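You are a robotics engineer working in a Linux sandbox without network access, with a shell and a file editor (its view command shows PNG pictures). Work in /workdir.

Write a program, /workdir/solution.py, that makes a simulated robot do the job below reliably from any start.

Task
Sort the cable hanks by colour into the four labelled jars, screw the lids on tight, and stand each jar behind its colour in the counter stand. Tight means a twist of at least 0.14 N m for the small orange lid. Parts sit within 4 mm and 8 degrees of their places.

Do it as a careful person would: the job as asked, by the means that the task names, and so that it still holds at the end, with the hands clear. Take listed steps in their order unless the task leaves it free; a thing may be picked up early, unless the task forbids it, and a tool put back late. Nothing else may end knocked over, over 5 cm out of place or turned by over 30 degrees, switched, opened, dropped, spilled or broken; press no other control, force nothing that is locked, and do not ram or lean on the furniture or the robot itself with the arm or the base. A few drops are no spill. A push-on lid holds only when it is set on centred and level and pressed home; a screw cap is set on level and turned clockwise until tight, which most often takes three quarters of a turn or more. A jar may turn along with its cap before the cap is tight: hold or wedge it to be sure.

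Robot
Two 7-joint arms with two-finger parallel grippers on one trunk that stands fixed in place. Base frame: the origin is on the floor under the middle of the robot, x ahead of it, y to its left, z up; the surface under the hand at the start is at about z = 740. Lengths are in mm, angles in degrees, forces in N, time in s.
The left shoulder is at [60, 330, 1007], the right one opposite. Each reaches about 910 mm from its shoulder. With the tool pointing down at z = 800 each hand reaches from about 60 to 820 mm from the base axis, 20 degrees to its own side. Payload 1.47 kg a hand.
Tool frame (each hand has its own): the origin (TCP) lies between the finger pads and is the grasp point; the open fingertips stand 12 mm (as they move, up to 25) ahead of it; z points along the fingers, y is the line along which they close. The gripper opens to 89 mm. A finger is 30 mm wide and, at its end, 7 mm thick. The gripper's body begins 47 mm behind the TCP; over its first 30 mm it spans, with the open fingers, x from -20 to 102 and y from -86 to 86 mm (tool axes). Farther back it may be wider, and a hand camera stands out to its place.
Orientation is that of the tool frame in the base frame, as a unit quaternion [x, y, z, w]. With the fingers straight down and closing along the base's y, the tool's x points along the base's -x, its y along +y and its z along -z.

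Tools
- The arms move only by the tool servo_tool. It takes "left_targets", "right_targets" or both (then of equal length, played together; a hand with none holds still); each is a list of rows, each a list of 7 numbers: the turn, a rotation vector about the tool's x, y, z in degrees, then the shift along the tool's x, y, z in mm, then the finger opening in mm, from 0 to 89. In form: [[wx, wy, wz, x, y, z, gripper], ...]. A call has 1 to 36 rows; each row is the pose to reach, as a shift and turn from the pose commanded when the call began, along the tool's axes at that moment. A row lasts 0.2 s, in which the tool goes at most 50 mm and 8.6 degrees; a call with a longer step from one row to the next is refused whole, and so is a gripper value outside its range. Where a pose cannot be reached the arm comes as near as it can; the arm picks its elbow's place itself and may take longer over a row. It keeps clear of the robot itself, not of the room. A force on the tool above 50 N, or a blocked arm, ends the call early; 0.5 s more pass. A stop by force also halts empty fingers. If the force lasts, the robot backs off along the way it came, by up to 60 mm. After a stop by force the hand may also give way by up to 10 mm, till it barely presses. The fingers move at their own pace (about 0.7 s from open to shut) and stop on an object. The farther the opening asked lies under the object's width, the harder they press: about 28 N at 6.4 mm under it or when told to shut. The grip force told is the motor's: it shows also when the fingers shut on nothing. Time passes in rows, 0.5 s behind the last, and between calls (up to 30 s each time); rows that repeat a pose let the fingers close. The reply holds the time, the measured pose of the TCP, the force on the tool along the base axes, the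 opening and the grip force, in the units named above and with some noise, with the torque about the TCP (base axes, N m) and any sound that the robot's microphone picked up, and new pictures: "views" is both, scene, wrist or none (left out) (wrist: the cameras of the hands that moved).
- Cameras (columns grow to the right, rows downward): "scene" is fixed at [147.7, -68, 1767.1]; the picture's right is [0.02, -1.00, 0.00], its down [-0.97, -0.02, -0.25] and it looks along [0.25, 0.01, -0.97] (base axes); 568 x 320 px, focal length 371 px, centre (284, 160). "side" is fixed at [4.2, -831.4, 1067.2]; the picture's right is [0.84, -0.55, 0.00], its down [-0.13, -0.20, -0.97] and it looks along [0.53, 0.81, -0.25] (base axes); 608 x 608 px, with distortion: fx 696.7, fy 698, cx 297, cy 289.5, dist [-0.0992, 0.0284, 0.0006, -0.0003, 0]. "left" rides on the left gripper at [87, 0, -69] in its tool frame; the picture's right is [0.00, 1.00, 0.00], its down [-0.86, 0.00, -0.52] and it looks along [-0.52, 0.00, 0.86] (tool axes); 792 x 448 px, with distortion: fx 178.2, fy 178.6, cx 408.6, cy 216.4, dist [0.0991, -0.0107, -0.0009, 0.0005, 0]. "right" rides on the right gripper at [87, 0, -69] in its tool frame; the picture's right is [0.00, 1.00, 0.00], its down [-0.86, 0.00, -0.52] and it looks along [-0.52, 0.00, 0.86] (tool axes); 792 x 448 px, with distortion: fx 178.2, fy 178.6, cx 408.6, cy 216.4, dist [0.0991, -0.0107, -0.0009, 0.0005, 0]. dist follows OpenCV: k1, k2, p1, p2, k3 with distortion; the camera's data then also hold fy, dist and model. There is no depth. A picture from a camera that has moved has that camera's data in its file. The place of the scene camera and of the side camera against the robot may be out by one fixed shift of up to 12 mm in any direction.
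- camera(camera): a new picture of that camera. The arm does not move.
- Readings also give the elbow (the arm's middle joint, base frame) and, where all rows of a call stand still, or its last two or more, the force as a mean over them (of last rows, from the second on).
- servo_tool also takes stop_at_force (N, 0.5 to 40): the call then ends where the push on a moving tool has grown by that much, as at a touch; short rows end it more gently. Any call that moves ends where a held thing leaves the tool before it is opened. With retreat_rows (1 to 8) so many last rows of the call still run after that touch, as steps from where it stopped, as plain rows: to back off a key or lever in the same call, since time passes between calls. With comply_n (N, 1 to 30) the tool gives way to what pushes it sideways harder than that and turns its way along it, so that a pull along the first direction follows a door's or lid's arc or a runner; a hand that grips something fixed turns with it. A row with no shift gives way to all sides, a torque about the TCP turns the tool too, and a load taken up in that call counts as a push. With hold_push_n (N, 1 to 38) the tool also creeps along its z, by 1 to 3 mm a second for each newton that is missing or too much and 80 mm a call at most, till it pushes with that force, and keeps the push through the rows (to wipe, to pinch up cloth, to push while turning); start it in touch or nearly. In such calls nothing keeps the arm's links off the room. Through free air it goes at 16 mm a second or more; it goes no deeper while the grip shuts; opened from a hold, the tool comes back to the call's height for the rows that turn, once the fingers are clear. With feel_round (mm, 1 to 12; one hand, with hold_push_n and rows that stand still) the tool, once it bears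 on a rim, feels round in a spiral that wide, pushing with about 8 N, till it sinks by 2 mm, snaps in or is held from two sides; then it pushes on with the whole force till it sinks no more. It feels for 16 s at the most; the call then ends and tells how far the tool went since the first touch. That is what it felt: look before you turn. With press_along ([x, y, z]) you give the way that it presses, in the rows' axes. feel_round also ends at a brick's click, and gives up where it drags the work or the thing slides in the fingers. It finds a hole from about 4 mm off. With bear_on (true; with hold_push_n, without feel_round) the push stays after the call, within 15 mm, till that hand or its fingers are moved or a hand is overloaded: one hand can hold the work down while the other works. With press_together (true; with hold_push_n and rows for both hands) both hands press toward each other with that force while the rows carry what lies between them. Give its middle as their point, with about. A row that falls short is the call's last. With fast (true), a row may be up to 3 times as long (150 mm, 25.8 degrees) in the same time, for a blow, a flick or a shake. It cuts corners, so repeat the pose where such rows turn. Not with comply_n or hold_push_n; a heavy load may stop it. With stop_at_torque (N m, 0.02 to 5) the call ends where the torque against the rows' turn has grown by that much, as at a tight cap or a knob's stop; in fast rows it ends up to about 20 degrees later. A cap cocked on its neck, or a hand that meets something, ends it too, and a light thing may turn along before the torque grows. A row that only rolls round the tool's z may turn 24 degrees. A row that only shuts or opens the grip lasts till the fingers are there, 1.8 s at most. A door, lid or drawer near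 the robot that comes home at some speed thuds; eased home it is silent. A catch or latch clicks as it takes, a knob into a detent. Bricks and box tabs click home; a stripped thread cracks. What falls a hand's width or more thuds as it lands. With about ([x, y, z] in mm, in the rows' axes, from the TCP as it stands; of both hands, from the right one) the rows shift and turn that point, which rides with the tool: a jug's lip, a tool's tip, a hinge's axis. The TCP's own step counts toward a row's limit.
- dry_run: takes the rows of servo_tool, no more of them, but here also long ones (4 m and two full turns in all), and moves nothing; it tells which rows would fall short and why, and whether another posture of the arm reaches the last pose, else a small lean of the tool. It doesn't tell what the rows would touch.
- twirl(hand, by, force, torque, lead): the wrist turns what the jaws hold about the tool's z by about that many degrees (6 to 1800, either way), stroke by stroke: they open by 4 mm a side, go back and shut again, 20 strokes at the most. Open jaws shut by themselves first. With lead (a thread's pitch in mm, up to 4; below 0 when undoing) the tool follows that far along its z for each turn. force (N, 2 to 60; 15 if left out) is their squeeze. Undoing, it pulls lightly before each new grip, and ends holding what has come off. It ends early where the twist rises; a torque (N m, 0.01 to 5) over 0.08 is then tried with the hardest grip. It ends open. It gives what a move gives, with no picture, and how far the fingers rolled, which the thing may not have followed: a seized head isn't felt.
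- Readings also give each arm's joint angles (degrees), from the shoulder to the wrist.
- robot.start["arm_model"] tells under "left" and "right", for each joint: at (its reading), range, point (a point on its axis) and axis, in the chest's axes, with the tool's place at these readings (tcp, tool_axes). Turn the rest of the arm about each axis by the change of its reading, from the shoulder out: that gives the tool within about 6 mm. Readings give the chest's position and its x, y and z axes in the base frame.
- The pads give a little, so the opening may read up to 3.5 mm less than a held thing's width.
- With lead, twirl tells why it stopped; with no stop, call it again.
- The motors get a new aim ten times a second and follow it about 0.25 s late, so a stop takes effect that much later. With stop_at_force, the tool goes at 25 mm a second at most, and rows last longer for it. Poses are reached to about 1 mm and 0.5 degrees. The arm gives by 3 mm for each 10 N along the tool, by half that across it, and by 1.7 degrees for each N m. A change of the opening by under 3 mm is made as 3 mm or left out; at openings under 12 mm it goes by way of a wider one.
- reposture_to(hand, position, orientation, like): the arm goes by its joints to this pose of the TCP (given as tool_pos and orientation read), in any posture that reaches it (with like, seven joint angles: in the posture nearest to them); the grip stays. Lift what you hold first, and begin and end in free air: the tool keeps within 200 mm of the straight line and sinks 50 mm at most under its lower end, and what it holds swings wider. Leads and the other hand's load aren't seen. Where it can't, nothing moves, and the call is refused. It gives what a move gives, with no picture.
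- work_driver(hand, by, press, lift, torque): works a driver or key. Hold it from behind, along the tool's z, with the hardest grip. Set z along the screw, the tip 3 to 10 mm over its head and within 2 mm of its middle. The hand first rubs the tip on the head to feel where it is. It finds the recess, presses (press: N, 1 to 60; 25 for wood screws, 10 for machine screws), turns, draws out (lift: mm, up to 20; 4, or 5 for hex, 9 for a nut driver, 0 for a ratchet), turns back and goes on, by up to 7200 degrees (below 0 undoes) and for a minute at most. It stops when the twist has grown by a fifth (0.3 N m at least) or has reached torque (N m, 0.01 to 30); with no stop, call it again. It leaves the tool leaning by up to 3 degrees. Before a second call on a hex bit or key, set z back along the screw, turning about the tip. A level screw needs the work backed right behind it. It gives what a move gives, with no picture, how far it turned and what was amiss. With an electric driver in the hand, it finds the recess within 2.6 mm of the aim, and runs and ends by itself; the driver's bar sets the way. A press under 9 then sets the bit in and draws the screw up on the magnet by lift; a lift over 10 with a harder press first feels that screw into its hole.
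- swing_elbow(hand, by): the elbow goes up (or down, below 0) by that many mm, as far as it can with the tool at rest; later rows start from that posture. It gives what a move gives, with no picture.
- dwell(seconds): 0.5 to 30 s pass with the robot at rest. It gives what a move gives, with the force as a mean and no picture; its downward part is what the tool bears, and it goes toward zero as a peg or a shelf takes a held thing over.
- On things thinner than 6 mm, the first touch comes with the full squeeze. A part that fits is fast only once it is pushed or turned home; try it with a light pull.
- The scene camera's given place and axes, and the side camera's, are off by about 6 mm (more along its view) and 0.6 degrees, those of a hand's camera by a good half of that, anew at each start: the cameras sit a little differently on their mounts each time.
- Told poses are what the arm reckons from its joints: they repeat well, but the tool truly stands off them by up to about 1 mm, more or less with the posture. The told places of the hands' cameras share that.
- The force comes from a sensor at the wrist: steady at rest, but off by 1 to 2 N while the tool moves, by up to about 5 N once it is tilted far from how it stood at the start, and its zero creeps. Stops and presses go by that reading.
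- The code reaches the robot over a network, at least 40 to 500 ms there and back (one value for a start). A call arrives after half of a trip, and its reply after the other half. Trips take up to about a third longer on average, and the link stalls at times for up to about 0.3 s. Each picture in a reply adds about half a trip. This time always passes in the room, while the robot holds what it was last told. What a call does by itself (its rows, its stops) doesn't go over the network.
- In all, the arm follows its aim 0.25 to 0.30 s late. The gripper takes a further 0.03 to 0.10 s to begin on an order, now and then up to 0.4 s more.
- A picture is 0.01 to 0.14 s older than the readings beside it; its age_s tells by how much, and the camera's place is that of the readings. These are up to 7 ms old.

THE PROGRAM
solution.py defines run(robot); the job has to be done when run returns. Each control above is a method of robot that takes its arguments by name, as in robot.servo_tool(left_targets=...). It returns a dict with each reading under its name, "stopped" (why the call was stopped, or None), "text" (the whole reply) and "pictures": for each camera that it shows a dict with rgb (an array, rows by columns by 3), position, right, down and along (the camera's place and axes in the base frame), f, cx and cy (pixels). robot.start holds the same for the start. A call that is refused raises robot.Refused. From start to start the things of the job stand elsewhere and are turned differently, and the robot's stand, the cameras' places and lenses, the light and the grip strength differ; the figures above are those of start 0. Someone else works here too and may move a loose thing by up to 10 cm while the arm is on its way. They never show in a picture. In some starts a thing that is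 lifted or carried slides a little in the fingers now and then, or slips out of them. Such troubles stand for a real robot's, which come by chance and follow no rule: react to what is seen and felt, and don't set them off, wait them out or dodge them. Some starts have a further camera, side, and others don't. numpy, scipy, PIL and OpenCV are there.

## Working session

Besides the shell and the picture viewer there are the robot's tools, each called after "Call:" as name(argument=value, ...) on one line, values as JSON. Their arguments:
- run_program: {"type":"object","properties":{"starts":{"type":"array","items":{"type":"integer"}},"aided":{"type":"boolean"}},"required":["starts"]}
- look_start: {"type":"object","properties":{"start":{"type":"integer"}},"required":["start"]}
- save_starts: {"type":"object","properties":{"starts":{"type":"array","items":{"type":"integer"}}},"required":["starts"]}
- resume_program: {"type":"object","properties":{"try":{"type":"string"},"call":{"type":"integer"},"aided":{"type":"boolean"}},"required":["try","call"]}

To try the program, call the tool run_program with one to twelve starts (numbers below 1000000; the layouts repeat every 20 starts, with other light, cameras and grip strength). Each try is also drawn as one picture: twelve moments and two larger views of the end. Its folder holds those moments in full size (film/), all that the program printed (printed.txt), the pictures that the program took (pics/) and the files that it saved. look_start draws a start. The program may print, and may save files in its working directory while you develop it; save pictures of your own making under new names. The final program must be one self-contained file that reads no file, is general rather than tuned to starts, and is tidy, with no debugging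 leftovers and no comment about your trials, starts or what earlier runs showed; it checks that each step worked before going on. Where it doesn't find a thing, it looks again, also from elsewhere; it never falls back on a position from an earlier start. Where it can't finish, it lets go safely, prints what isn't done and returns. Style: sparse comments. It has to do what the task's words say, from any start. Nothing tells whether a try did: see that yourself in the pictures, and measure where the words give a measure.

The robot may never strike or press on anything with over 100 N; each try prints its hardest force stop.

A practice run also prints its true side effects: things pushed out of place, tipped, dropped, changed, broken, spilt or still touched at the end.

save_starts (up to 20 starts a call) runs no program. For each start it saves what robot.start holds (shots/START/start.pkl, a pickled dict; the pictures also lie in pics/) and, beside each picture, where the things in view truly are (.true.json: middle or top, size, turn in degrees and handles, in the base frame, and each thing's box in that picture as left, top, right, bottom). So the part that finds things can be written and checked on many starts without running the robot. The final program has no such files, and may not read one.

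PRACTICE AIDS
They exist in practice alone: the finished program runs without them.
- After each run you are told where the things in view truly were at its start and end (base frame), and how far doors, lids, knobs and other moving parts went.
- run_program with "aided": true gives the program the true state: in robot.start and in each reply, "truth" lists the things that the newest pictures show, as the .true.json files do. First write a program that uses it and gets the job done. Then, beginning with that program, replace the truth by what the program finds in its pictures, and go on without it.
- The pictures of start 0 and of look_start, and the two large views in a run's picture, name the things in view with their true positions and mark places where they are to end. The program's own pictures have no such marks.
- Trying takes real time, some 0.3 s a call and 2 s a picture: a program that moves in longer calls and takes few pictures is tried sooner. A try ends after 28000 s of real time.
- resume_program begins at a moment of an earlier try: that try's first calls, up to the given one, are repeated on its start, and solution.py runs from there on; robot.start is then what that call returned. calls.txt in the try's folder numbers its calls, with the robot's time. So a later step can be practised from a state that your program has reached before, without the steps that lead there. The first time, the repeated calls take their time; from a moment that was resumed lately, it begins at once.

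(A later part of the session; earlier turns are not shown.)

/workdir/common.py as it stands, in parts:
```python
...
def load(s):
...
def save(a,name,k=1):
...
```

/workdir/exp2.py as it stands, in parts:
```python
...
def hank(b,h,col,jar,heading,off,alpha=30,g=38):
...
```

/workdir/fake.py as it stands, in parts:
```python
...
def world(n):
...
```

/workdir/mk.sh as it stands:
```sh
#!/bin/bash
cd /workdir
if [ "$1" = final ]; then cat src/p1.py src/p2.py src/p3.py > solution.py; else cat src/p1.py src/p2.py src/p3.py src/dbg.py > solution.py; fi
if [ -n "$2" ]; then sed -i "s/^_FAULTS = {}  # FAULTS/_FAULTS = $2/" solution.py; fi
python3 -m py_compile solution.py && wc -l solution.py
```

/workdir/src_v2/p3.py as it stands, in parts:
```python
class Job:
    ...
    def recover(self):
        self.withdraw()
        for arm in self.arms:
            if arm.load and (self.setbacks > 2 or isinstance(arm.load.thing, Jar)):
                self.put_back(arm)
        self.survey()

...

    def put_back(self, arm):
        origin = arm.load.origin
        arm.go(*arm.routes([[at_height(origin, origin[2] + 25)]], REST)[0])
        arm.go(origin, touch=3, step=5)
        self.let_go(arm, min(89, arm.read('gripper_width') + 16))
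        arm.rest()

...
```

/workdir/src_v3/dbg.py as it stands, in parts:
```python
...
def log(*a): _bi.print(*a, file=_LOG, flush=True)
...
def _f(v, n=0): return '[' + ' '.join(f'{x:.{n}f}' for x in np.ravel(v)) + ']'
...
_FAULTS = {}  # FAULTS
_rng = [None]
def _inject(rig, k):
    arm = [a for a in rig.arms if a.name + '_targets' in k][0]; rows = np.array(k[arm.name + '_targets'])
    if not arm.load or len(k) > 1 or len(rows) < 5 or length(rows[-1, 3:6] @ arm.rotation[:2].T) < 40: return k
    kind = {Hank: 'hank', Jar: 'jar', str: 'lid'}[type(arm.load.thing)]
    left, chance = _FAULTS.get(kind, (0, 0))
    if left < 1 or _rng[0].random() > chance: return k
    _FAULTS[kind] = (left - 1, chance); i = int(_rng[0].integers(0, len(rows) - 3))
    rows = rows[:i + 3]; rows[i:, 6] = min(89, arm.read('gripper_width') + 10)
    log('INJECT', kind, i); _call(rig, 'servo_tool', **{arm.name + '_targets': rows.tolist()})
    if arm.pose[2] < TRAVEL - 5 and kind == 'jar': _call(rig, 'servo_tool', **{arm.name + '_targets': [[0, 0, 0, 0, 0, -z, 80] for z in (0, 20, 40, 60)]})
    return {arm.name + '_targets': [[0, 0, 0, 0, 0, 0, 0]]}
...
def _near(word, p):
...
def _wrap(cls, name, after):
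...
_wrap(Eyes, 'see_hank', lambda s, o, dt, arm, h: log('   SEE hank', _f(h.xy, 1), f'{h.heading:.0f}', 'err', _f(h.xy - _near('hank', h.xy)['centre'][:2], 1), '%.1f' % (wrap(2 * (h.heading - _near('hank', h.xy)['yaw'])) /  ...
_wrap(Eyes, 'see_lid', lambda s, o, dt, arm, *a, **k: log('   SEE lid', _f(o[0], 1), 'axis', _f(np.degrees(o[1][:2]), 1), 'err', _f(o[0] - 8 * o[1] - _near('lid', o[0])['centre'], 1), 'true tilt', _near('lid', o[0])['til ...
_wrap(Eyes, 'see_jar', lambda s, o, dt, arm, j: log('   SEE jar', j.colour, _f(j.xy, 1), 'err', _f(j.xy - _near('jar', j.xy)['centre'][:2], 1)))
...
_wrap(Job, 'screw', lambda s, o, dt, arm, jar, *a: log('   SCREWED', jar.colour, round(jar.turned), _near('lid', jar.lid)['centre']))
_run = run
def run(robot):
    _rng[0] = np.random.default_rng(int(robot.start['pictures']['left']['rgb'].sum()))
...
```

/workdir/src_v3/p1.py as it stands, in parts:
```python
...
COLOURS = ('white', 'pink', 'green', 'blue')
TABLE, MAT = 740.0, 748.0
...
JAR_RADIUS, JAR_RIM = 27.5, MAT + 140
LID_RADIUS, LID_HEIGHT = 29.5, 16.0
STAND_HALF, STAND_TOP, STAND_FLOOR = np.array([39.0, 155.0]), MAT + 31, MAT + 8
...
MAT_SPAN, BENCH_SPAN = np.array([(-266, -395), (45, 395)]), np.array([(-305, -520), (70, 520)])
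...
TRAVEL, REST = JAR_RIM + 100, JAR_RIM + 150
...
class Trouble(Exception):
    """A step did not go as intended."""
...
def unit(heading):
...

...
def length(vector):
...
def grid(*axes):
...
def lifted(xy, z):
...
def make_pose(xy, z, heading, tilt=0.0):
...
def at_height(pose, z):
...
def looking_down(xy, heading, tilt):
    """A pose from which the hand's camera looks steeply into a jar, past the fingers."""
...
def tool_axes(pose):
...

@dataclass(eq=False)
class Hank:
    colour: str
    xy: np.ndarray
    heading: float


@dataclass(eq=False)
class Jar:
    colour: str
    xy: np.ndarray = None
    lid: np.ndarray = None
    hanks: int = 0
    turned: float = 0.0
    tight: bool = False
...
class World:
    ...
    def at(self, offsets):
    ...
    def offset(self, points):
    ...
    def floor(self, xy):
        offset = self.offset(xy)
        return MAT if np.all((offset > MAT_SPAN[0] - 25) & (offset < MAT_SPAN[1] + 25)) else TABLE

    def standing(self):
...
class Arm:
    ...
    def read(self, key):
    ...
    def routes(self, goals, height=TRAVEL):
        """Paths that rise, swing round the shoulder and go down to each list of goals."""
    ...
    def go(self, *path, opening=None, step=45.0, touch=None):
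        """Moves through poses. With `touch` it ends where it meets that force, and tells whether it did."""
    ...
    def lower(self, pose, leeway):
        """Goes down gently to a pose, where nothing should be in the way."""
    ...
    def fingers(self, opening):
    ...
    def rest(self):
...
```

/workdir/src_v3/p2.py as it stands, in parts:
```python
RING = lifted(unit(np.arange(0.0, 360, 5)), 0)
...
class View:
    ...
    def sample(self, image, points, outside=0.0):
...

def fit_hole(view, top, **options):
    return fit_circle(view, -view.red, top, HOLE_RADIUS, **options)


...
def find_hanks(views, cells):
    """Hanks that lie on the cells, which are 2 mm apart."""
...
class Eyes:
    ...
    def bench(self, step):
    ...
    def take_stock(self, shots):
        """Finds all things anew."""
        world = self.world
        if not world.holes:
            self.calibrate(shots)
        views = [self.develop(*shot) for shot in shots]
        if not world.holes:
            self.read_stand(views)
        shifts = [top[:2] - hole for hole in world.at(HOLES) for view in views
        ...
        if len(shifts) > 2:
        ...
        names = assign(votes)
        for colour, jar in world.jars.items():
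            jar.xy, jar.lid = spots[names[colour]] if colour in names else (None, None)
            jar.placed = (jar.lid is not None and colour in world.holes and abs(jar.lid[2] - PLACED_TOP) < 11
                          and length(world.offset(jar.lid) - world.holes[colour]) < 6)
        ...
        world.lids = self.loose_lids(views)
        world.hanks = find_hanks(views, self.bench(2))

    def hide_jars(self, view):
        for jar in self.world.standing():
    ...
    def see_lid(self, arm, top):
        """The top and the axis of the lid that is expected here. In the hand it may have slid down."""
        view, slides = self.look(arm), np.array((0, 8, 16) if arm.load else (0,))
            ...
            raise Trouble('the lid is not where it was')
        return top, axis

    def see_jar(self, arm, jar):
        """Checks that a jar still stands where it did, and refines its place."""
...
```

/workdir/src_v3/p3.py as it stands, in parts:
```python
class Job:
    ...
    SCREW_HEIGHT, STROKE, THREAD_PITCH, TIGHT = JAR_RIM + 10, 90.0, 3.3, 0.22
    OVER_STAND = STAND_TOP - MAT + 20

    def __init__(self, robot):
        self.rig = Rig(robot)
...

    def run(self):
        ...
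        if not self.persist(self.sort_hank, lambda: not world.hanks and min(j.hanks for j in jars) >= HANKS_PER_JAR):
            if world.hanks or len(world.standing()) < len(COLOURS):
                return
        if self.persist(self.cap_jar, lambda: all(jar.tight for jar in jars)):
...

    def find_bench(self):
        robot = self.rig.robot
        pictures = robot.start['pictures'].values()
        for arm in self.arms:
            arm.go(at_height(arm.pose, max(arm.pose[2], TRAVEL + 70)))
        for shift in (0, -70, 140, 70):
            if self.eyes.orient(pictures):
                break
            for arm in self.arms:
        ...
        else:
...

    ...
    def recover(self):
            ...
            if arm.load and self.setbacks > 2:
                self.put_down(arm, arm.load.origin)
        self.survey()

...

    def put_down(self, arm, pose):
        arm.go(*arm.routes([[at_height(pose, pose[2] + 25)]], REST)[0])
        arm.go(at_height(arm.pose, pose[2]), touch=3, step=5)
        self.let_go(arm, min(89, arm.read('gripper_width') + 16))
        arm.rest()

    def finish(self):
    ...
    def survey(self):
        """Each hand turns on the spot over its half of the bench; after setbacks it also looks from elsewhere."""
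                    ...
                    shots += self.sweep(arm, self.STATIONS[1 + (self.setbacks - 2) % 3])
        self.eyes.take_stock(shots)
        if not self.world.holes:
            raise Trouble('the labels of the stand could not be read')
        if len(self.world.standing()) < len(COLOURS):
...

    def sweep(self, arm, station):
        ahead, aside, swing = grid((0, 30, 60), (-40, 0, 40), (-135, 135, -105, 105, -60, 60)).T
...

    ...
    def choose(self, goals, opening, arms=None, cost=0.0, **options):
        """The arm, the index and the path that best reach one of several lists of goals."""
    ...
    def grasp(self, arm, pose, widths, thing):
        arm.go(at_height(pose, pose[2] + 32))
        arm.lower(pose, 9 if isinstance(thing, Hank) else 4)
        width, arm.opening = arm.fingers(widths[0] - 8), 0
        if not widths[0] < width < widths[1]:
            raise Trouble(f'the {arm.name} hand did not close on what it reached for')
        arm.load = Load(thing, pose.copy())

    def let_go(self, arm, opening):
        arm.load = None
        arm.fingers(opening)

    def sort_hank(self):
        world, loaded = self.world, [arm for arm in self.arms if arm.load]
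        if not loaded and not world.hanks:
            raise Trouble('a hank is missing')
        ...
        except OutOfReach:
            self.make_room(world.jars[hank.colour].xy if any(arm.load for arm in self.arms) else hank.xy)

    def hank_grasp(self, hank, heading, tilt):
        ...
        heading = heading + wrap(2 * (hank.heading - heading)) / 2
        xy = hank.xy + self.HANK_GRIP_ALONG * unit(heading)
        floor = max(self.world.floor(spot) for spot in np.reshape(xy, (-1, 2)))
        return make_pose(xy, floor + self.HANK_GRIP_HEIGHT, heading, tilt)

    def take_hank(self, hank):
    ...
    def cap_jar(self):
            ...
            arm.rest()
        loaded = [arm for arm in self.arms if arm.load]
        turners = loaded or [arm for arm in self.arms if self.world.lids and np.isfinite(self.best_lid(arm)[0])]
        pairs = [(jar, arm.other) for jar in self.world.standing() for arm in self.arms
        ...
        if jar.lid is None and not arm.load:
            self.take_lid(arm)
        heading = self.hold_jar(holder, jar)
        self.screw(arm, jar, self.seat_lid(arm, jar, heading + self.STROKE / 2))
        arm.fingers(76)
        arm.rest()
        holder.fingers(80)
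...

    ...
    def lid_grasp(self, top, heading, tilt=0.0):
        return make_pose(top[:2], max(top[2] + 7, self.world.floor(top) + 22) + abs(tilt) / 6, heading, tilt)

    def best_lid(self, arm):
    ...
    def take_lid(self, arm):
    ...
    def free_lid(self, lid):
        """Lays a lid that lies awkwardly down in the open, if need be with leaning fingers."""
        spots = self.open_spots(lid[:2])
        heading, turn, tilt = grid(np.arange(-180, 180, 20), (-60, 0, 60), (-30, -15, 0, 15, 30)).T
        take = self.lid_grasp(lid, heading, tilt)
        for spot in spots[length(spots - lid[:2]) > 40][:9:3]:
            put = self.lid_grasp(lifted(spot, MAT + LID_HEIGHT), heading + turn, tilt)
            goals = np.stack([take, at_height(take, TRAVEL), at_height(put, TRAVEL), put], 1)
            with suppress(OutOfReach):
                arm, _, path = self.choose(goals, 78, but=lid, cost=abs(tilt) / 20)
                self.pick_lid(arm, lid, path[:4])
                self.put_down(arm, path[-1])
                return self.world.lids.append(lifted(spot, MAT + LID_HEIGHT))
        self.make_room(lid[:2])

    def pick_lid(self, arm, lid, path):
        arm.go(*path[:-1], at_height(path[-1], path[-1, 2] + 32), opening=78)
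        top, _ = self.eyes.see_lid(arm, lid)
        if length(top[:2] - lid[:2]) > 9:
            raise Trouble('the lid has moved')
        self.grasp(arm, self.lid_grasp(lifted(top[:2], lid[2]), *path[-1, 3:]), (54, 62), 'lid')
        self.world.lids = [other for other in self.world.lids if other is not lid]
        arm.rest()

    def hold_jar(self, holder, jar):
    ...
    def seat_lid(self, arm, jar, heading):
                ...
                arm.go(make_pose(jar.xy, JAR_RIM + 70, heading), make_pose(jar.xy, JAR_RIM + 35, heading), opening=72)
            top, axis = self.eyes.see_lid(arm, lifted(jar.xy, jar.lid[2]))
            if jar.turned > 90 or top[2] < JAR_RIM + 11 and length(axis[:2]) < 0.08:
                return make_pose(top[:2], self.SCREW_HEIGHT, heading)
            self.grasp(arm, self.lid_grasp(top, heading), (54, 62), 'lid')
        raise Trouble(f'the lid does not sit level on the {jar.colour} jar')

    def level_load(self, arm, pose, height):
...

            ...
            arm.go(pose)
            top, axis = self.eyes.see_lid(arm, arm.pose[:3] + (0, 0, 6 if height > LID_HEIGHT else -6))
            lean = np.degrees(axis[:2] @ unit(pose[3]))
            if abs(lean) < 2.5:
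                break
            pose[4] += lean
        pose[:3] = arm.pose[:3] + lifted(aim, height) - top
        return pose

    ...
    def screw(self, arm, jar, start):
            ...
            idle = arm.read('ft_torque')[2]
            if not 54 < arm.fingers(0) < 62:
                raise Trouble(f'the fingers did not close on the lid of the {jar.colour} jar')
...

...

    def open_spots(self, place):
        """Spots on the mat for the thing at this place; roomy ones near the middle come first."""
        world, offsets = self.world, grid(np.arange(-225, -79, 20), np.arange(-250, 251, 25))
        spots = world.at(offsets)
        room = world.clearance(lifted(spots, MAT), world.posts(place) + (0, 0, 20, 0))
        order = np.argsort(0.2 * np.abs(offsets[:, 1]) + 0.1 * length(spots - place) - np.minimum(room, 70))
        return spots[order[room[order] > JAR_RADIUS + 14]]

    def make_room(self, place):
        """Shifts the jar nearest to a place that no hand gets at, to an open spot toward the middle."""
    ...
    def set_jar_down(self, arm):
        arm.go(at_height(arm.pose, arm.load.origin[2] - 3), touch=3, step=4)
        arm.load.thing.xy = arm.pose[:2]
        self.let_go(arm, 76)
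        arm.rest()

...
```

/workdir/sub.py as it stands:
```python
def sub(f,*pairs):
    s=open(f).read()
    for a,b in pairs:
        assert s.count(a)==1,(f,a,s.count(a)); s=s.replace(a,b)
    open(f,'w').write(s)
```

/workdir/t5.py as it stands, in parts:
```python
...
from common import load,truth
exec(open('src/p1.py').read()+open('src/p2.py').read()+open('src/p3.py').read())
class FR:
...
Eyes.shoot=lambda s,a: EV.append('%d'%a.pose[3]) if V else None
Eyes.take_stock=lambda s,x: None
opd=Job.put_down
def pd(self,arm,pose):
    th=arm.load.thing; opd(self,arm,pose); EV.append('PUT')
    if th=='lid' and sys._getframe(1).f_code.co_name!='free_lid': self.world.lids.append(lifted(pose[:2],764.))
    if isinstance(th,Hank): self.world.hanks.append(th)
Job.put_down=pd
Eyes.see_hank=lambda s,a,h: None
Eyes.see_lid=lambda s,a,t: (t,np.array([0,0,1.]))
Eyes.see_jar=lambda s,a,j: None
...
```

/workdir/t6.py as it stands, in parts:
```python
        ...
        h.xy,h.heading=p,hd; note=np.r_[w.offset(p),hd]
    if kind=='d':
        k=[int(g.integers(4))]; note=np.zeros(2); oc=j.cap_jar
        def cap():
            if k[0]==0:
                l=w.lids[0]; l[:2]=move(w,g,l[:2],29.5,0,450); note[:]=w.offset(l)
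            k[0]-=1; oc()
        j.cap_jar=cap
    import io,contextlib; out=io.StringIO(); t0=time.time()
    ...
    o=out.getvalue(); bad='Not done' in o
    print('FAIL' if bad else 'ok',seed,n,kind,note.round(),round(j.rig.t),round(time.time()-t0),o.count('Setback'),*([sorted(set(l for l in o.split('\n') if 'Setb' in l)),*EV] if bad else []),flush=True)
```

```bash
cd /workdir; cat > e1.py <<'E'
from sub import sub
sub('src/p1.py',
('''@dataclass
class Load:''','''@dataclass
class Lid:
    """A lid as seen from close by. The top and the axis are those of the side that faces up."""
    top: np.ndarray
    axis: np.ndarray
    upturned: bool

    @property
    def level(self):
        return not self.upturned and length(self.axis[:2]) < 0.08


@dataclass
class Load:'''))
sub('src/p2.py',
('''def fit_hole(view, top, **options):''','''def is_hollow(view, top, axis):
    """Whether a lid shows a dark inner wall within a bright rim."""
    ring = RING - np.outer(RING @ axis, axis)
    far = ring[ring @ (view.position - top) < 0]
    red = view.sample(view.red, top + np.arange(21.0, 30)[:, None, None] * far)
    return np.median(red[:4].min(0) / (red[5:].max(0) + 1e-3)) < 0.8


def fit_hole(view, top, **options):'''),
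('''        """Finds all things anew."""''','''        """Finds all things anew. Gives the jars that it missed; they keep their last known places."""'''),
('''        for colour, jar in world.jars.items():
            jar.xy, jar.lid = spots[names[colour]] if colour in names else (None, None)
''','''        for colour, jar in world.jars.items():
            jar.xy, jar.lid = spots[names[colour]] if colour in names else (jar.xy, jar.lid)
'''),
('''        world.hanks = find_hanks(views, self.bench(2))
''','''        world.hanks = find_hanks(views, self.bench(2))
        return [jar for jar in world.standing() if jar.colour not in names]
'''),
('''        """The top and the axis of the lid that is expected here. In the hand it may have slid down."""''',
 '''        """The lid whose top is expected here. In the hand it may have slid down."""'''),
('''        return top, axis

    def see_jar''','''        return Lid(top, axis, not arm.load and is_hollow(view, top, axis))

    def see_jar'''))
sub('src/p3.py',
('''            if world.hanks or len(world.standing()) < len(COLOURS):
''','''            if world.hanks or self.loaded() or len(world.standing()) < len(COLOURS):
'''),
('''    def find_bench(self):''','''    def loaded(self):
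        return [arm for arm in self.arms if arm.load]

    def find_bench(self):'''),
('''        for arm in self.arms:
            if arm.load and self.setbacks > 2:
                self.put_down(arm, arm.load.origin)
        self.survey()
''','''        if self.setbacks > 2:
            for arm in self.loaded():
                self.put_down(arm, arm.load.origin)
        self.survey()
'''),
('''                for arm in self.arms:
                    if arm.load:
                        self.put_down(arm, arm.load.origin)
                break
''','''                for arm in self.loaded():
                    self.put_down(arm, arm.load.origin)
                break
'''),
('''        self.eyes.take_stock(shots)
        if not self.world.holes:
''','''        for jar in self.eyes.take_stock(shots):
            self.confirm(jar)
        if not self.world.holes:
'''),
('''    def sweep(self, arm, station):''','''    def confirm(self, jar):
        """Looks straight down at the last known place of a jar, and forgets that place if it is empty."""
        headings, tilts = grid(np.arange(-180, 180, 30), (0, 15)).T
        arm, _, path = self.choose(looking_down(jar.xy, headings, tilts)[:, None], 89)
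        arm.go(*path)
        try:
            self.eyes.see_jar(arm, jar)
        except Trouble:
            jar.xy, jar.lid, jar.placed = None, None, False

    def sweep(self, arm, station):'''),
('''        arm.lower(pose, 9 if isinstance(thing, Hank) else 4)
        width, arm.opening = arm.fingers(widths[0] - 8), 0
        if not widths[0] < width < widths[1]:
            raise Trouble(f'the {arm.name} hand did not close on what it reached for')
        arm.load = Load(thing, pose.copy())
''','''        arm.lower(pose, 9 if isinstance(thing, Hank) else 4)
        self.close_on(arm, widths, Load(thing, pose.copy()))

    def close_on(self, arm, widths, load):
        width, arm.opening = arm.fingers(widths[0] - 8), 0
        if not widths[0] < width < widths[1]:
            raise Trouble(f'the {arm.name} hand did not close on what it reached for')
        arm.load = load
'''),
('''        world, loaded = self.world, [arm for arm in self.arms if arm.load]
''','''        world, loaded = self.world, self.loaded()
'''),
('''if any(arm.load for arm in self.arms) else hank.xy)''','''if self.loaded() else hank.xy)'''),
('''        loaded = [arm for arm in self.arms if arm.load]
        turners =''','''        loaded = self.loaded()
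        if loaded and not loaded[0].load.thing.level:
            return self.lay_lid(loaded[0])
        turners ='''),
('''            self.take_lid(arm)
        heading =''','''            self.take_lid(arm)
            if not arm.load.thing.level:
                return self.lay_lid(arm)
            arm.rest()
        heading ='''),
('''        """Lays a lid that lies awkwardly down in the open, if need be with leaning fingers."""
        spots = self.open_spots(lid[:2])
        heading, turn, tilt = grid(np.arange(-180, 180, 20), (-60, 0, 60), (-30, -15, 0, 15, 30)).T
        take = self.lid_grasp(lid, heading, tilt)
        for spot in spots[length(spots - lid[:2]) > 40][:9:3]:
            put = self.lid_grasp(lifted(spot, MAT + LID_HEIGHT), heading + turn, tilt)
            goals = np.stack([take, at_height(take, TRAVEL), at_height(put, TRAVEL), put], 1)
            with suppress(OutOfReach):
                arm, _, path = self.choose(goals, 78, but=lid, cost=abs(tilt) / 20)
                self.pick_lid(arm, lid, path[:4])
                self.put_down(arm, path[-1])
                return self.world.lids.append(lifted(spot, MAT + LID_HEIGHT))
        self.make_room(lid[:2])
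''','''        """Fetches a lid that lies awkwardly into the open, if need be with leaning fingers."""
        heading, tilt = grid(np.arange(-180, 180, 20), (-30, -15, 0, 15, 30)).T
        try:
            arm, _, path = self.choose(self.lid_grasp(lid, heading, tilt)[:, None], 78, but=lid, cost=abs(tilt) / 20)
        except OutOfReach:
            return self.make_room(lid[:2])
        self.pick_lid(arm, lid, path)
        self.lay_lid(arm)

    def lay_lid(self, arm):
        """Lays the held lid flat in the open. An upturned one is then righted by two quarter turns."""
        lid, spots = arm.load.thing, self.open_spots(arm.load.origin)
        spots = spots[lid.upturned | (length(spots - arm.load.origin[:2]) > 40)][:60 if lid.upturned else 20]
        rank, heading = grid(range(len(spots)), np.arange(-180, 180, 20)).T
        spots = spots[rank.astype(int)]

        def holding(height, tilt, corner):
            pose = make_pose(spots, MAT + height, heading, tilt)
            pose[:, :3] -= tool_axes(pose) @ (corner, 0, 16)
            return pose

        goals = [self.lid_grasp(lifted(spots, MAT + LID_HEIGHT), heading, arm.load.origin[4])]
        if lid.upturned:
            for corner, before, after in ((10.5, LID_HEIGHT / 2, LID_RADIUS), (-10.5, LID_RADIUS, LID_HEIGHT / 2)):
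                goals += [holding(*stage, corner) for stage in ((before, -35), (48, -35), (48, 55), (after, 55))]
        _, best, path = self.choose(np.stack(goals, 1), 70, [arm], rank / 15)
        arm.go(*path[:3], at_height(path[3], path[3, 2] + 25))
        for down, grip, up, over in path[3:-1].reshape(-1, 4, 5):
            self.set_down(arm, down, 68)
            arm.go(grip)
            self.close_on(arm, LID_WIDTHS, Load(lid, grip))
            arm.go(up, over, step=20)
        self.set_down(arm, path[-1], 74)
        self.world.lids.append(lifted(spots[best], MAT + LID_HEIGHT))
        arm.rest()
'''),
('''        top, _ = self.eyes.see_lid(arm, lid)
        if length(top[:2] - lid[:2]) > 9:
            raise Trouble('the lid has moved')
        self.grasp(arm, self.lid_grasp(lifted(top[:2], lid[2]), *path[-1, 3:]), (54, 62), 'lid')
        self.world.lids = [other for other in self.world.lids if other is not lid]
        arm.rest()
''','''        seen = self.eyes.see_lid(arm, lid)
        if length(seen.top[:2] - lid[:2]) > 9:
            raise Trouble('the lid has moved')
        self.grasp(arm, self.lid_grasp(lifted(seen.top[:2], lid[2]), *path[-1, 3:]), LID_WIDTHS, seen)
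        self.world.lids = [other for other in self.world.lids if other is not lid]
'''),
('''        return make_pose(top[:2], max(top[2] + 7, self.world.floor(top) + 22) + abs(tilt) / 6, heading, tilt)
''','''        height = np.maximum(top[..., 2] + 7, self.world.floor(top) + 22)
        return make_pose(top[..., :2], height + abs(tilt) / 6, heading, tilt)
'''),
('''        xy = hank.xy + self.HANK_GRIP_ALONG * unit(heading)
        floor = max(self.world.floor(spot) for spot in np.reshape(xy, (-1, 2)))
        return make_pose(xy, floor + self.HANK_GRIP_HEIGHT, heading, tilt)
''','''        xy = hank.xy + self.HANK_GRIP_ALONG * unit(heading)
        return make_pose(xy, self.world.floor(xy) + self.HANK_GRIP_HEIGHT, heading, tilt)
'''),
('''        arm.go(at_height(arm.pose, pose[2]), touch=3, step=5)
        self.let_go(arm, min(89, arm.read('gripper_width') + 16))
        arm.rest()
''','''        self.set_down(arm, arm.load.origin, min(89, arm.read('gripper_width') + 16))
        arm.rest()

    def set_down(self, arm, pose, opening):
        arm.go(at_height(arm.pose, pose[2] - 3), touch=3, step=4)
        self.let_go(arm, opening)
'''),
('''    def put_down(self, arm, pose):
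        arm.go(*arm.routes([[at_height(pose, pose[2] + 25)]], REST)[0])
''','''    def put_back(self, arm):
        arm.go(*arm.routes([[arm.load.origin + (0, 0, 25, 0, 0)]], REST)[0])
'''),
('''            for arm in self.loaded():
                self.put_down(arm, arm.load.origin)
        self.survey()''','''            for arm in self.loaded():
                self.put_back(arm)
        self.survey()'''),
('''                    self.put_down(arm, arm.load.origin)
''','''                    self.put_back(arm)
'''),
('''        arm.go(at_height(arm.pose, arm.load.origin[2] - 3), touch=3, step=4)
        arm.load.thing.xy = arm.pose[:2]
        self.let_go(arm, 76)
''','''        arm.load.thing.xy = arm.pose[:2]
        self.set_down(arm, arm.load.origin, 76)
'''),
('''            top, axis = self.eyes.see_lid(arm, lifted(jar.xy, jar.lid[2]))
            if jar.turned > 90 or top[2] < JAR_RIM + 11 and length(axis[:2]) < 0.08:
                return make_pose(top[:2], self.SCREW_HEIGHT, heading)
            self.grasp(arm, self.lid_grasp(top, heading), (54, 62), 'lid')
''','''            lid = self.eyes.see_lid(arm, lifted(jar.xy, jar.lid[2]))
            if jar.turned > 90 or lid.level and lid.top[2] < JAR_RIM + 11:
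                return make_pose(lid.top[:2], self.SCREW_HEIGHT, heading)
            self.grasp(arm, self.lid_grasp(lid.top, heading), LID_WIDTHS, lid)
            if lid.upturned:
                break
'''),
('''            top, axis = self.eyes.see_lid(arm, arm.pose[:3] + (0, 0, 6 if height > LID_HEIGHT else -6))
            lean = np.degrees(axis[:2] @ unit(pose[3]))
''','''            lid = self.eyes.see_lid(arm, arm.pose[:3] + (0, 0, 6 if height > LID_HEIGHT else -6))
            lean = np.degrees(lid.axis[:2] @ unit(pose[3]))
'''),
('''lifted(aim, height) - top
''','''lifted(aim, height) - lid.top
'''),
('''            if not 54 < arm.fingers(0) < 62:''','''            if not LID_WIDTHS[0] < arm.fingers(0) < LID_WIDTHS[1]:'''),
('''0.1 * length(spots - place)''','''0.1 * length(spots - place[:2])'''),
)
sub('src/p1.py',
('''LID_RADIUS, LID_HEIGHT = 29.5, 16.0''','''LID_RADIUS, LID_HEIGHT, LID_WIDTHS = 29.5, 16.0, (54, 62)'''),
('''        return MAT if np.all((offset > MAT_SPAN[0] - 25) & (offset < MAT_SPAN[1] + 25)) else TABLE
''','''        return np.where(np.all((offset > MAT_SPAN[0] - 25) & (offset < MAT_SPAN[1] + 25), -1), MAT, TABLE)
'''))
sub('src/dbg.py',
("str: 'lid'}","Lid: 'lid'}"),
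("""log('   SEE lid', _f(o[0], 1), 'axis', _f(np.degrees(o[1][:2]), 1), 'err', _f(o[0] - 8 * o[1] - _near('lid', o[0])['centre'], 1), 'true tilt', _near('lid', o[0])['tilt'])""",
 """log('   SEE lid', _f(o.top, 1), 'axis', _f(np.degrees(o.axis[:2]), 1), 'UPTURNED' * bool(o.upturned), 'err', _f(o.top - 8 * o.axis - _near('lid', o.top)['centre'], 1), 'true tilt', _near('lid', o.top)['tilt'])"""))
sub('t5.py',
("Eyes.take_stock=lambda s,x: None","Eyes.take_stock=lambda s,x: []"),
('''opd=Job.put_down
def pd(self,arm,pose):
    th=arm.load.thing; opd(self,arm,pose); EV.append('PUT')
    if th=='lid' and sys._getframe(1).f_code.co_name!='free_lid': self.world.lids.append(lifted(pose[:2],764.))
    if isinstance(th,Hank): self.world.hanks.append(th)
Job.put_down=pd
''','''opd=Job.put_back
def pd(self,arm):
    th=arm.load.thing; pose=arm.load.origin; opd(self,arm); EV.append('PUT')
    if isinstance(th,Lid):
        self.world.lids.append(lifted(pose[:2],764.))
        if th.upturned: UP.append(pose[:2])
    if isinstance(th,Hank): self.world.hanks.append(th)
Job.put_back=pd
UP=[]
oll=Job.lay_lid
def ll(self,arm):
    u=arm.load.thing.upturned; t0=time.time(); oll(self,arm); EV.append(('FLIP' if u else 'LAY')+str(self.world.offset(self.world.lids[-1]).round())+'%.0fs'%(time.time()-t0))
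    if u: UP.clear()
Job.lay_lid=ll
Job.close_on=lambda self,arm,w,load: setattr(arm,'load',load)
'''),
("Eyes.see_lid=lambda s,a,t: (t,np.array([0,0,1.]))","Eyes.see_lid=lambda s,a,t: Lid(t,np.array([0,0,1.]),any(length(t[:2]-p)<3 for p in UP) and t[2]<800)"))
sub('t6.py',
("    if kind=='d':\n","    UP.clear()\n    if kind in 'du':\n"),
("note[:]=w.offset(l)\n","note[:]=w.offset(l)\n                if kind=='u': UP.append(l[:2].copy())\n"),
("*EV] if bad else [])","*EV] if bad else [e for e in EV if e[:3] in ('FLI','LAY','SHI','PUT')])"))
E
python3 e1.py && ./mk.sh && (python3 t6.py 0 10 u > o1.txt & python3 t6.py 10 20 u > o2.txt; wait; cat o1.txt o2.txt)
```

```text
1510 solution.py
ok 0 17 u [-210.  146.] 814 18 0 FLIP[-225.    0.]4s
FAIL 1 9 u [-221.  -57.] 957 37 6 ['Setback: no arm has a clear way to [ 431. -115.].'] l l l l r r r r-25 (-0.8) l cap:p[-89. 200.] (-1.3) l cap:b[-131.  100.] (-1.6) r cap:g[-131. -100.] r SHIFT (-99.0) r PUT (-1.8) r PUT (-2.0) r PUT (-2.9) r
FAIL 2 16 u [-168.   11.] 966 35 6 ['Setback: no arm has a clear way to [451.  35.].'] l l l l r r r r-25 (-1.4) r cap:w[ -76. -195.] (-0.7) l cap:b[-131.  100.] (-1.6) r cap:g[-131. -100.] l SHIFT (-99.0) l PUT (-1.1) l PUT (-1.5) l PUT (-1.5) l
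FAIL 3 16 u [ -4. 281.] 954 35 6 ['Setback: no arm has a clear way to [451.  35.].'] l l l l r r r r-25 (-0.7) l cap:b[-131.  100.] (-1.4) r cap:w[ -76. -195.] (-1.6) r cap:g[-131. -100.] l SHIFT (-99.0) l PUT (-1.1) l PUT (-1.1) l PUT (-2.5) l
ok 4 14 u [-249.  112.] 834 21 0 SHIFT FLIP[-225. -225.]4s
ok 5 13 u [-100.  178.] 902 35 0 SHIFT SHIFT SHIFT SHIFT FLIP[-85. 200.]5s
ok 6 8 u [-284.    1.] 843 28 0 SHIFT SHIFT FLIP[-225.  200.]5s
ok 7 18 u [-156. -263.] 832 18 0 SHIFT FLIP[ -85. -250.]4s
ok 8 14 u [-209.  350.] 829 20 0 FLIP[-225.  200.]2s SHIFT
ok 9 8 u [-192.  136.] 842 27 0 SHIFT SHIFT FLIP[-225.  200.]5s
ok 10 15 u [-177.   53.] 836 24 0 SHIFT FLIP[-225.    0.]4s
ok 11 2 u [-222.  156.] 828 20 0 FLIP[-225. -200.]4s SHIFT
ok 12 12 u [-268.  200.] 825 19 0 FLIP[-225.  225.]2s SHIFT
ok 13 17 u [-212.  152.] 814 18 0 FLIP[-225.    0.]5s
ok 14 3 u [-269. -290.] 869 37 0 SHIFT SHIFT FLIP[-225.    0.]4s
FAIL 15 18 u [-239.  126.] 967 34 6 ['Setback: no arm has a clear way to [431. -65.].'] r r r r l l l l-25 (-0.9) l cap:p[-76. 195.] (-1.5) r cap:b[-131.  100.] (-0.7) r cap:g[-131. -100.] r SHIFT (-99.0) r PUT (-1.3) r PUT (-1.4) r PUT (-1.3) r
FAIL 16 10 u [-214.  -52.] 943 34 6 ['Setback: no arm has a clear way to [451. -65.].'] r r r r l l l l (-0.9) l cap:p[-76. 195.] (-1.0) l cap:b[-131.  100.] (-1.6) r cap:g[-131. -100.] r SHIFT (-99.0) r PUT (-1.6) r PUT (-1.3) r PUT (-1.8) r
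ok 17 14 u [-289.  109.] 834 22 0 SHIFT FLIP[-225. -225.]5s
ok 18 17 u [-275.  470.] 814 17 0 FLIP[-225.    0.]4s
ok 19 11 u [-283.  457.] 828 19 0 SHIFT FLIP[-225.    0.]4s
```

```bash
cd /workdir; cat > e2.py <<'E'
from sub import sub
sub('src/p3.py',
('''        lid, spots = arm.load.thing, self.open_spots(arm.load.origin)
        spots = spots[lid.upturned | (length(spots - arm.load.origin[:2]) > 40)][:60 if lid.upturned else 20]
        rank, heading = grid(range(len(spots)), np.arange(-180, 180, 20)).T
        spots = spots[rank.astype(int)]

        def holding(height, tilt, corner):
            pose = make_pose(spots, MAT + height, heading, tilt)
''','''        lid, origin = arm.load.thing, arm.load.origin
        spots = self.open_spots(origin)
        spots = spots[length(spots - origin[:2]) > 40][:20]
        if lid.upturned:
            spots = np.vstack([spots, self.open_spots(origin, grid(np.arange(-200, 1, 40), (480 * arm.side,)))])
        rank, heading = grid(range(len(spots)), np.arange(-180, 180, 20)).T
        spots = spots[rank.astype(int)]
        tops = lifted(spots, self.world.floor(spots) + LID_HEIGHT)

        def holding(height, tilt, corner):
            pose = make_pose(spots, self.world.floor(spots) + height, heading, tilt)
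'''),
('''self.lid_grasp(lifted(spots, MAT + LID_HEIGHT), heading, arm.load.origin[4])]''','''self.lid_grasp(tops, heading, origin[4])]'''),
('''        self.world.lids.append(lifted(spots[best], MAT + LID_HEIGHT))
''','''        self.world.lids.append(tops[best])
'''),
('''    def open_spots(self, place):
        """Spots on the mat for the thing at this place; roomy ones near the middle come first."""
        world, offsets = self.world, grid(np.arange(-225, -79, 20), np.arange(-250, 251, 25))
        spots = world.at(offsets)
''','''    def open_spots(self, place, offsets=MAT_SPOTS):
        """Free spots for the thing at this place; roomy ones near the middle come first."""
        world, spots = self.world, self.world.at(offsets)
'''),
('''    OVER_STAND = STAND_TOP - MAT + 20
''','''    OVER_STAND = STAND_TOP - MAT + 20
    MAT_SPOTS = grid(np.arange(-225, -79, 20), np.arange(-250, 251, 25))
'''))
sub('t5.py',("EV.append(('FLIP' if u else 'LAY')","EV.append(('FLIP%.1f'%SC[0] if u else 'LAY')"),
("UP=[]\n","UP=[]; SC=[0]\nopl=Arm.plan\ndef pl(s,*a,**k):\n    r=opl(s,*a,**k); SC[0]=r[0]; return r\nArm.plan=pl\n"))
E
python3 e2.py && ./mk.sh && (python3 t6.py 0 20 u > o1.txt & python3 t6.py 20 40 u > o2.txt; wait; cat o1.txt o2.txt)
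```

```text
1514 solution.py
ok 0 17 u [-210.  146.] 811 18 0 FLIP-2.6[  0. 480.]4s
ok 1 9 u [-221.  -57.] 822 19 0 SHIFT FLIP-2.1[ -80. -480.]3s
ok 2 16 u [-168.   11.] 833 20 0 SHIFT FLIP-2.2[-40. 480.]3s
ok 3 16 u [ -4. 281.] 827 16 0 SHIFT FLIP-2.1[-40. 480.]1s
ok 4 14 u [-249.  112.] 829 17 0 SHIFT FLIP-2.5[  0. 480.]2s
ok 5 13 u [-100.  178.] 900 34 0 SHIFT SHIFT SHIFT SHIFT FLIP-2.9[  0. 480.]2s
ok 6 8 u [-284.    1.] 842 28 0 SHIFT SHIFT FLIP-2.5[  0. 480.]3s
ok 7 18 u [-156. -263.] 828 15 0 SHIFT FLIP-2.3[-120. -480.]1s
ok 8 14 u [-209.  350.] 828 19 0 FLIP-2.5[  0. 480.]3s SHIFT
ok 9 8 u [-192.  136.] 842 27 0 SHIFT SHIFT FLIP-2.5[  0. 480.]3s
ok 10 15 u [-177.   53.] 835 22 0 SHIFT FLIP-2.5[-40. 480.]3s
ok 11 2 u [-222.  156.] 823 18 0 FLIP-2.3[-40. 480.]3s SHIFT
ok 12 12 u [-268.  200.] 824 19 0 FLIP-2.2[-80. 480.]3s SHIFT
ok 13 17 u [-212.  152.] 811 15 0 FLIP-2.6[  0. 480.]3s
ok 14 3 u [-269. -290.] 869 38 0 SHIFT SHIFT FLIP-2.9[ -40. -480.]3s
ok 15 18 u [-239.  126.] 830 18 0 SHIFT FLIP-2.4[ -80. -480.]2s
ok 16 10 u [-214.  -52.] 826 20 0 SHIFT FLIP-2.2[ -80. -480.]3s
ok 17 14 u [-289.  109.] 829 20 0 SHIFT FLIP-2.5[  0. 480.]3s
ok 18 17 u [-275.  470.] 811 16 0 FLIP-2.6[  0. 480.]3s
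ok 19 11 u [-283.  457.] 828 19 0 SHIFT FLIP-2.4[-225.    0.]3s
ok 20 17 u [-63. 297.] 808 17 0 FLIP-2.5[  0. 480.]3s
ok 21 6 u [-289. -129.] 839 21 0 SHIFT FLIP-2.3[  0. 480.]3s
ok 22 15 u [-145.  182.] 833 19 0 FLIP-2.5[  -0. -480.]3s SHIFT
ok 23 0 u [-22. 344.] 850 24 0 SHIFT SHIFT FLIP-2.1[-225.    0.]1s
ok 24 7 u [-216.   32.] 824 16 0 FLIP-1.8[-225.  200.]1s SHIFT
ok 25 10 u [-218.  154.] 828 19 0 FLIP-1.8[-225.  200.]2s SHIFT
ok 26 17 u [-285.  128.] 810 17 0 FLIP-2.6[  0. 480.]3s
ok 27 0 u [-245.  221.] 852 27 0 SHIFT SHIFT FLIP-2.4[  -0. -480.]3s
ok 28 13 u [-182. -261.] 878 35 0 SHIFT SHIFT SHIFT FLIP-1.9[-225.    0.]2s
ok 29 18 u [-139.  222.] 839 18 0 FLIP-2.2[-225.  200.]1s SHIFT
ok 30 2 u [-270.  175.] 822 18 0 SHIFT FLIP-2.3[-40. 480.]3s
ok 31 10 u [-235. -162.] 824 18 0 SHIFT FLIP-2.2[ -80. -480.]3s
ok 32 17 u [-147.  170.] 853 18 0 SHIFT SHIFT FLIP-2.5[-225.   25.]3s
ok 33 17 u [-141.  386.] 808 15 0 FLIP-2.6[  0. 480.]3s
ok 34 1 u [-261.  169.] 889 43 0 SHIFT SHIFT FLIP-3.9[-225.  225.]3s SHIFT SHIFT
ok 35 2 u [-230.  146.] 823 19 0 SHIFT FLIP-2.3[-40. 480.]3s
ok 36 7 u [-80.  24.] 827 20 0 SHIFT FLIP-1.9[ -80. -480.]3s
ok 37 3 u [-209.  162.] 888 44 0 SHIFT SHIFT FLIP-2.8[  0. 480.]3s SHIFT
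ok 38 4 u [-212.  120.] 861 31 0 SHIFT SHIFT FLIP-2.6[  0. 480.]3s
ok 39 19 u [-62. 318.] 837 17 0 SHIFT FLIP-2.4[-80. 480.]1s
```

```bash
cd /workdir; python3 - <<'E'
from common import *
ims=[load(s)['pictures']['scene']['rgb'] for s in (0,1,2,3,7,12,13,16,1004)]
save(np.vstack([np.hstack(ims[i:i+3]) for i in (0,3,6)]),'sc')
E
```

```text
(no output)
```

View /workdir/v/sc.png

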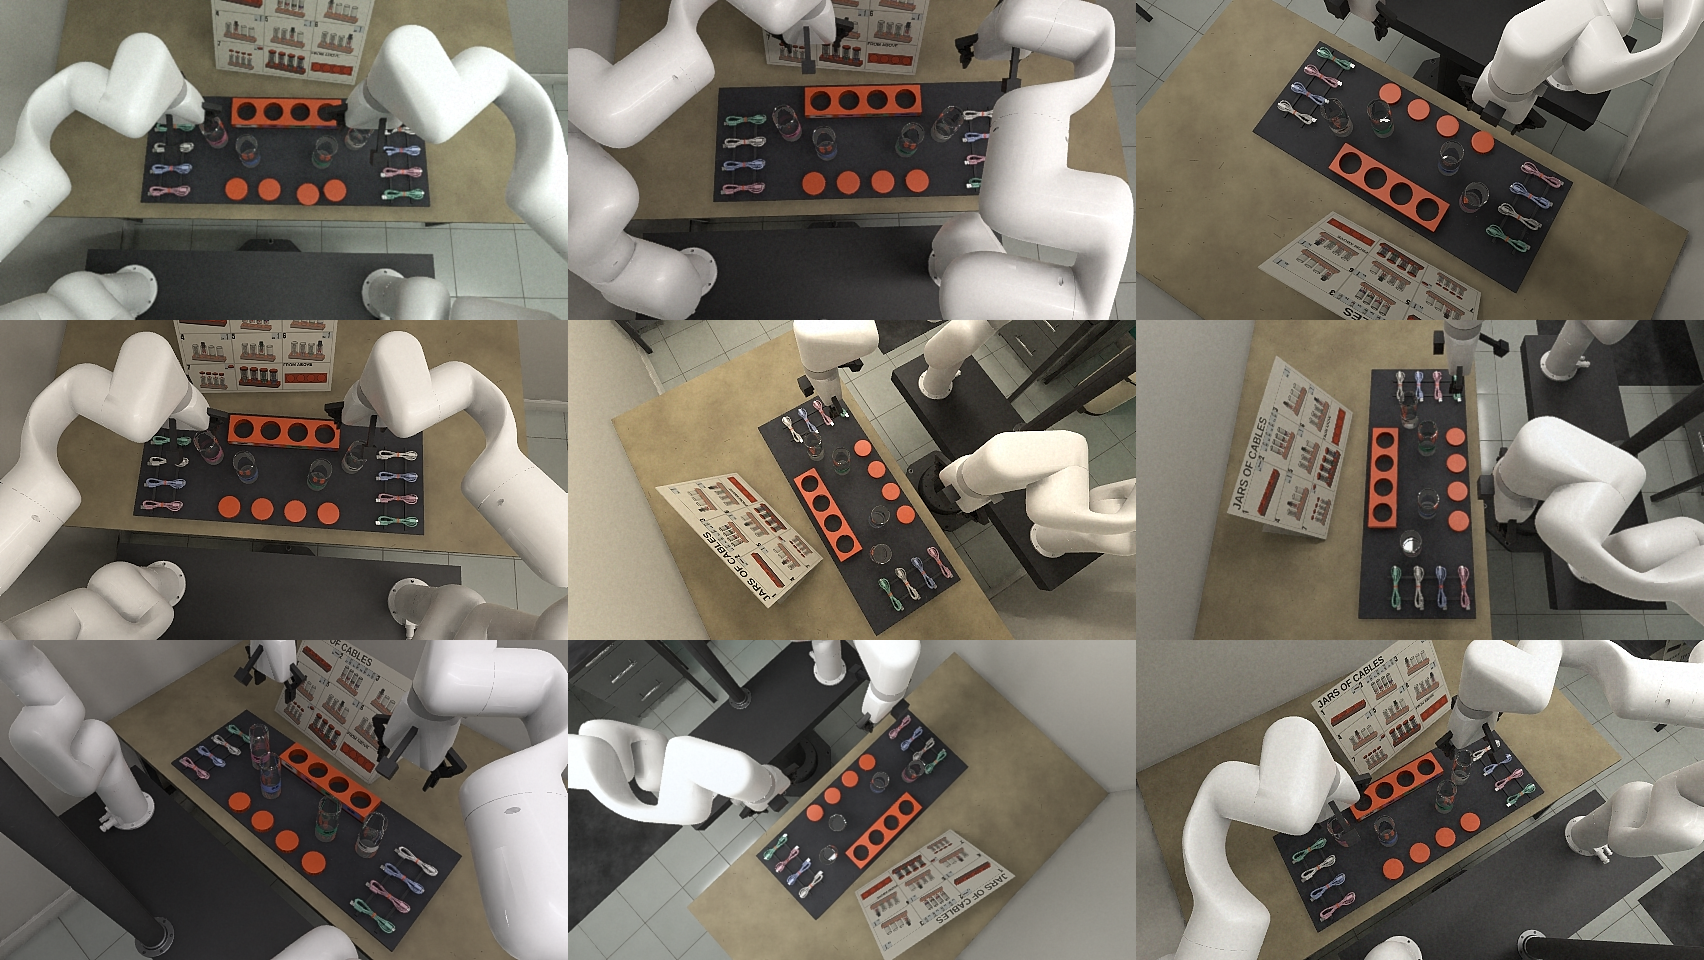

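```bash
cd /workdir; cat > e3.py <<'E'
from sub import sub
sub('src/dbg.py',
("_run = run\n","""_pick = Job.pick_lid
def _dpick(self, arm, lid, path):
    _pick(self, arm, lid, path)
    left, chance = _FAULTS.get('flip', (0, 0))
    if left and _rng[0].random() < chance and not arm.load.thing.upturned:
        _FAULTS['flip'] = (left - 1, chance); log('INJECT flip'); arm.load.thing.upturned = True
Job.pick_lid = _dpick
_wrap(Job, 'lay_lid', lambda s, o, dt, arm: log('   LAID', _f(s.world.lids[-1]), _near('lid', s.world.lids[-1])['centre'], _near('lid', s.world.lids[-1])['tilt']))
_run = run
"""))
E
python3 e3.py; ./mk.sh dev "dict(flip=(1,0.6), lid=(2,0.3))"
```

```text
1522 solution.py
```

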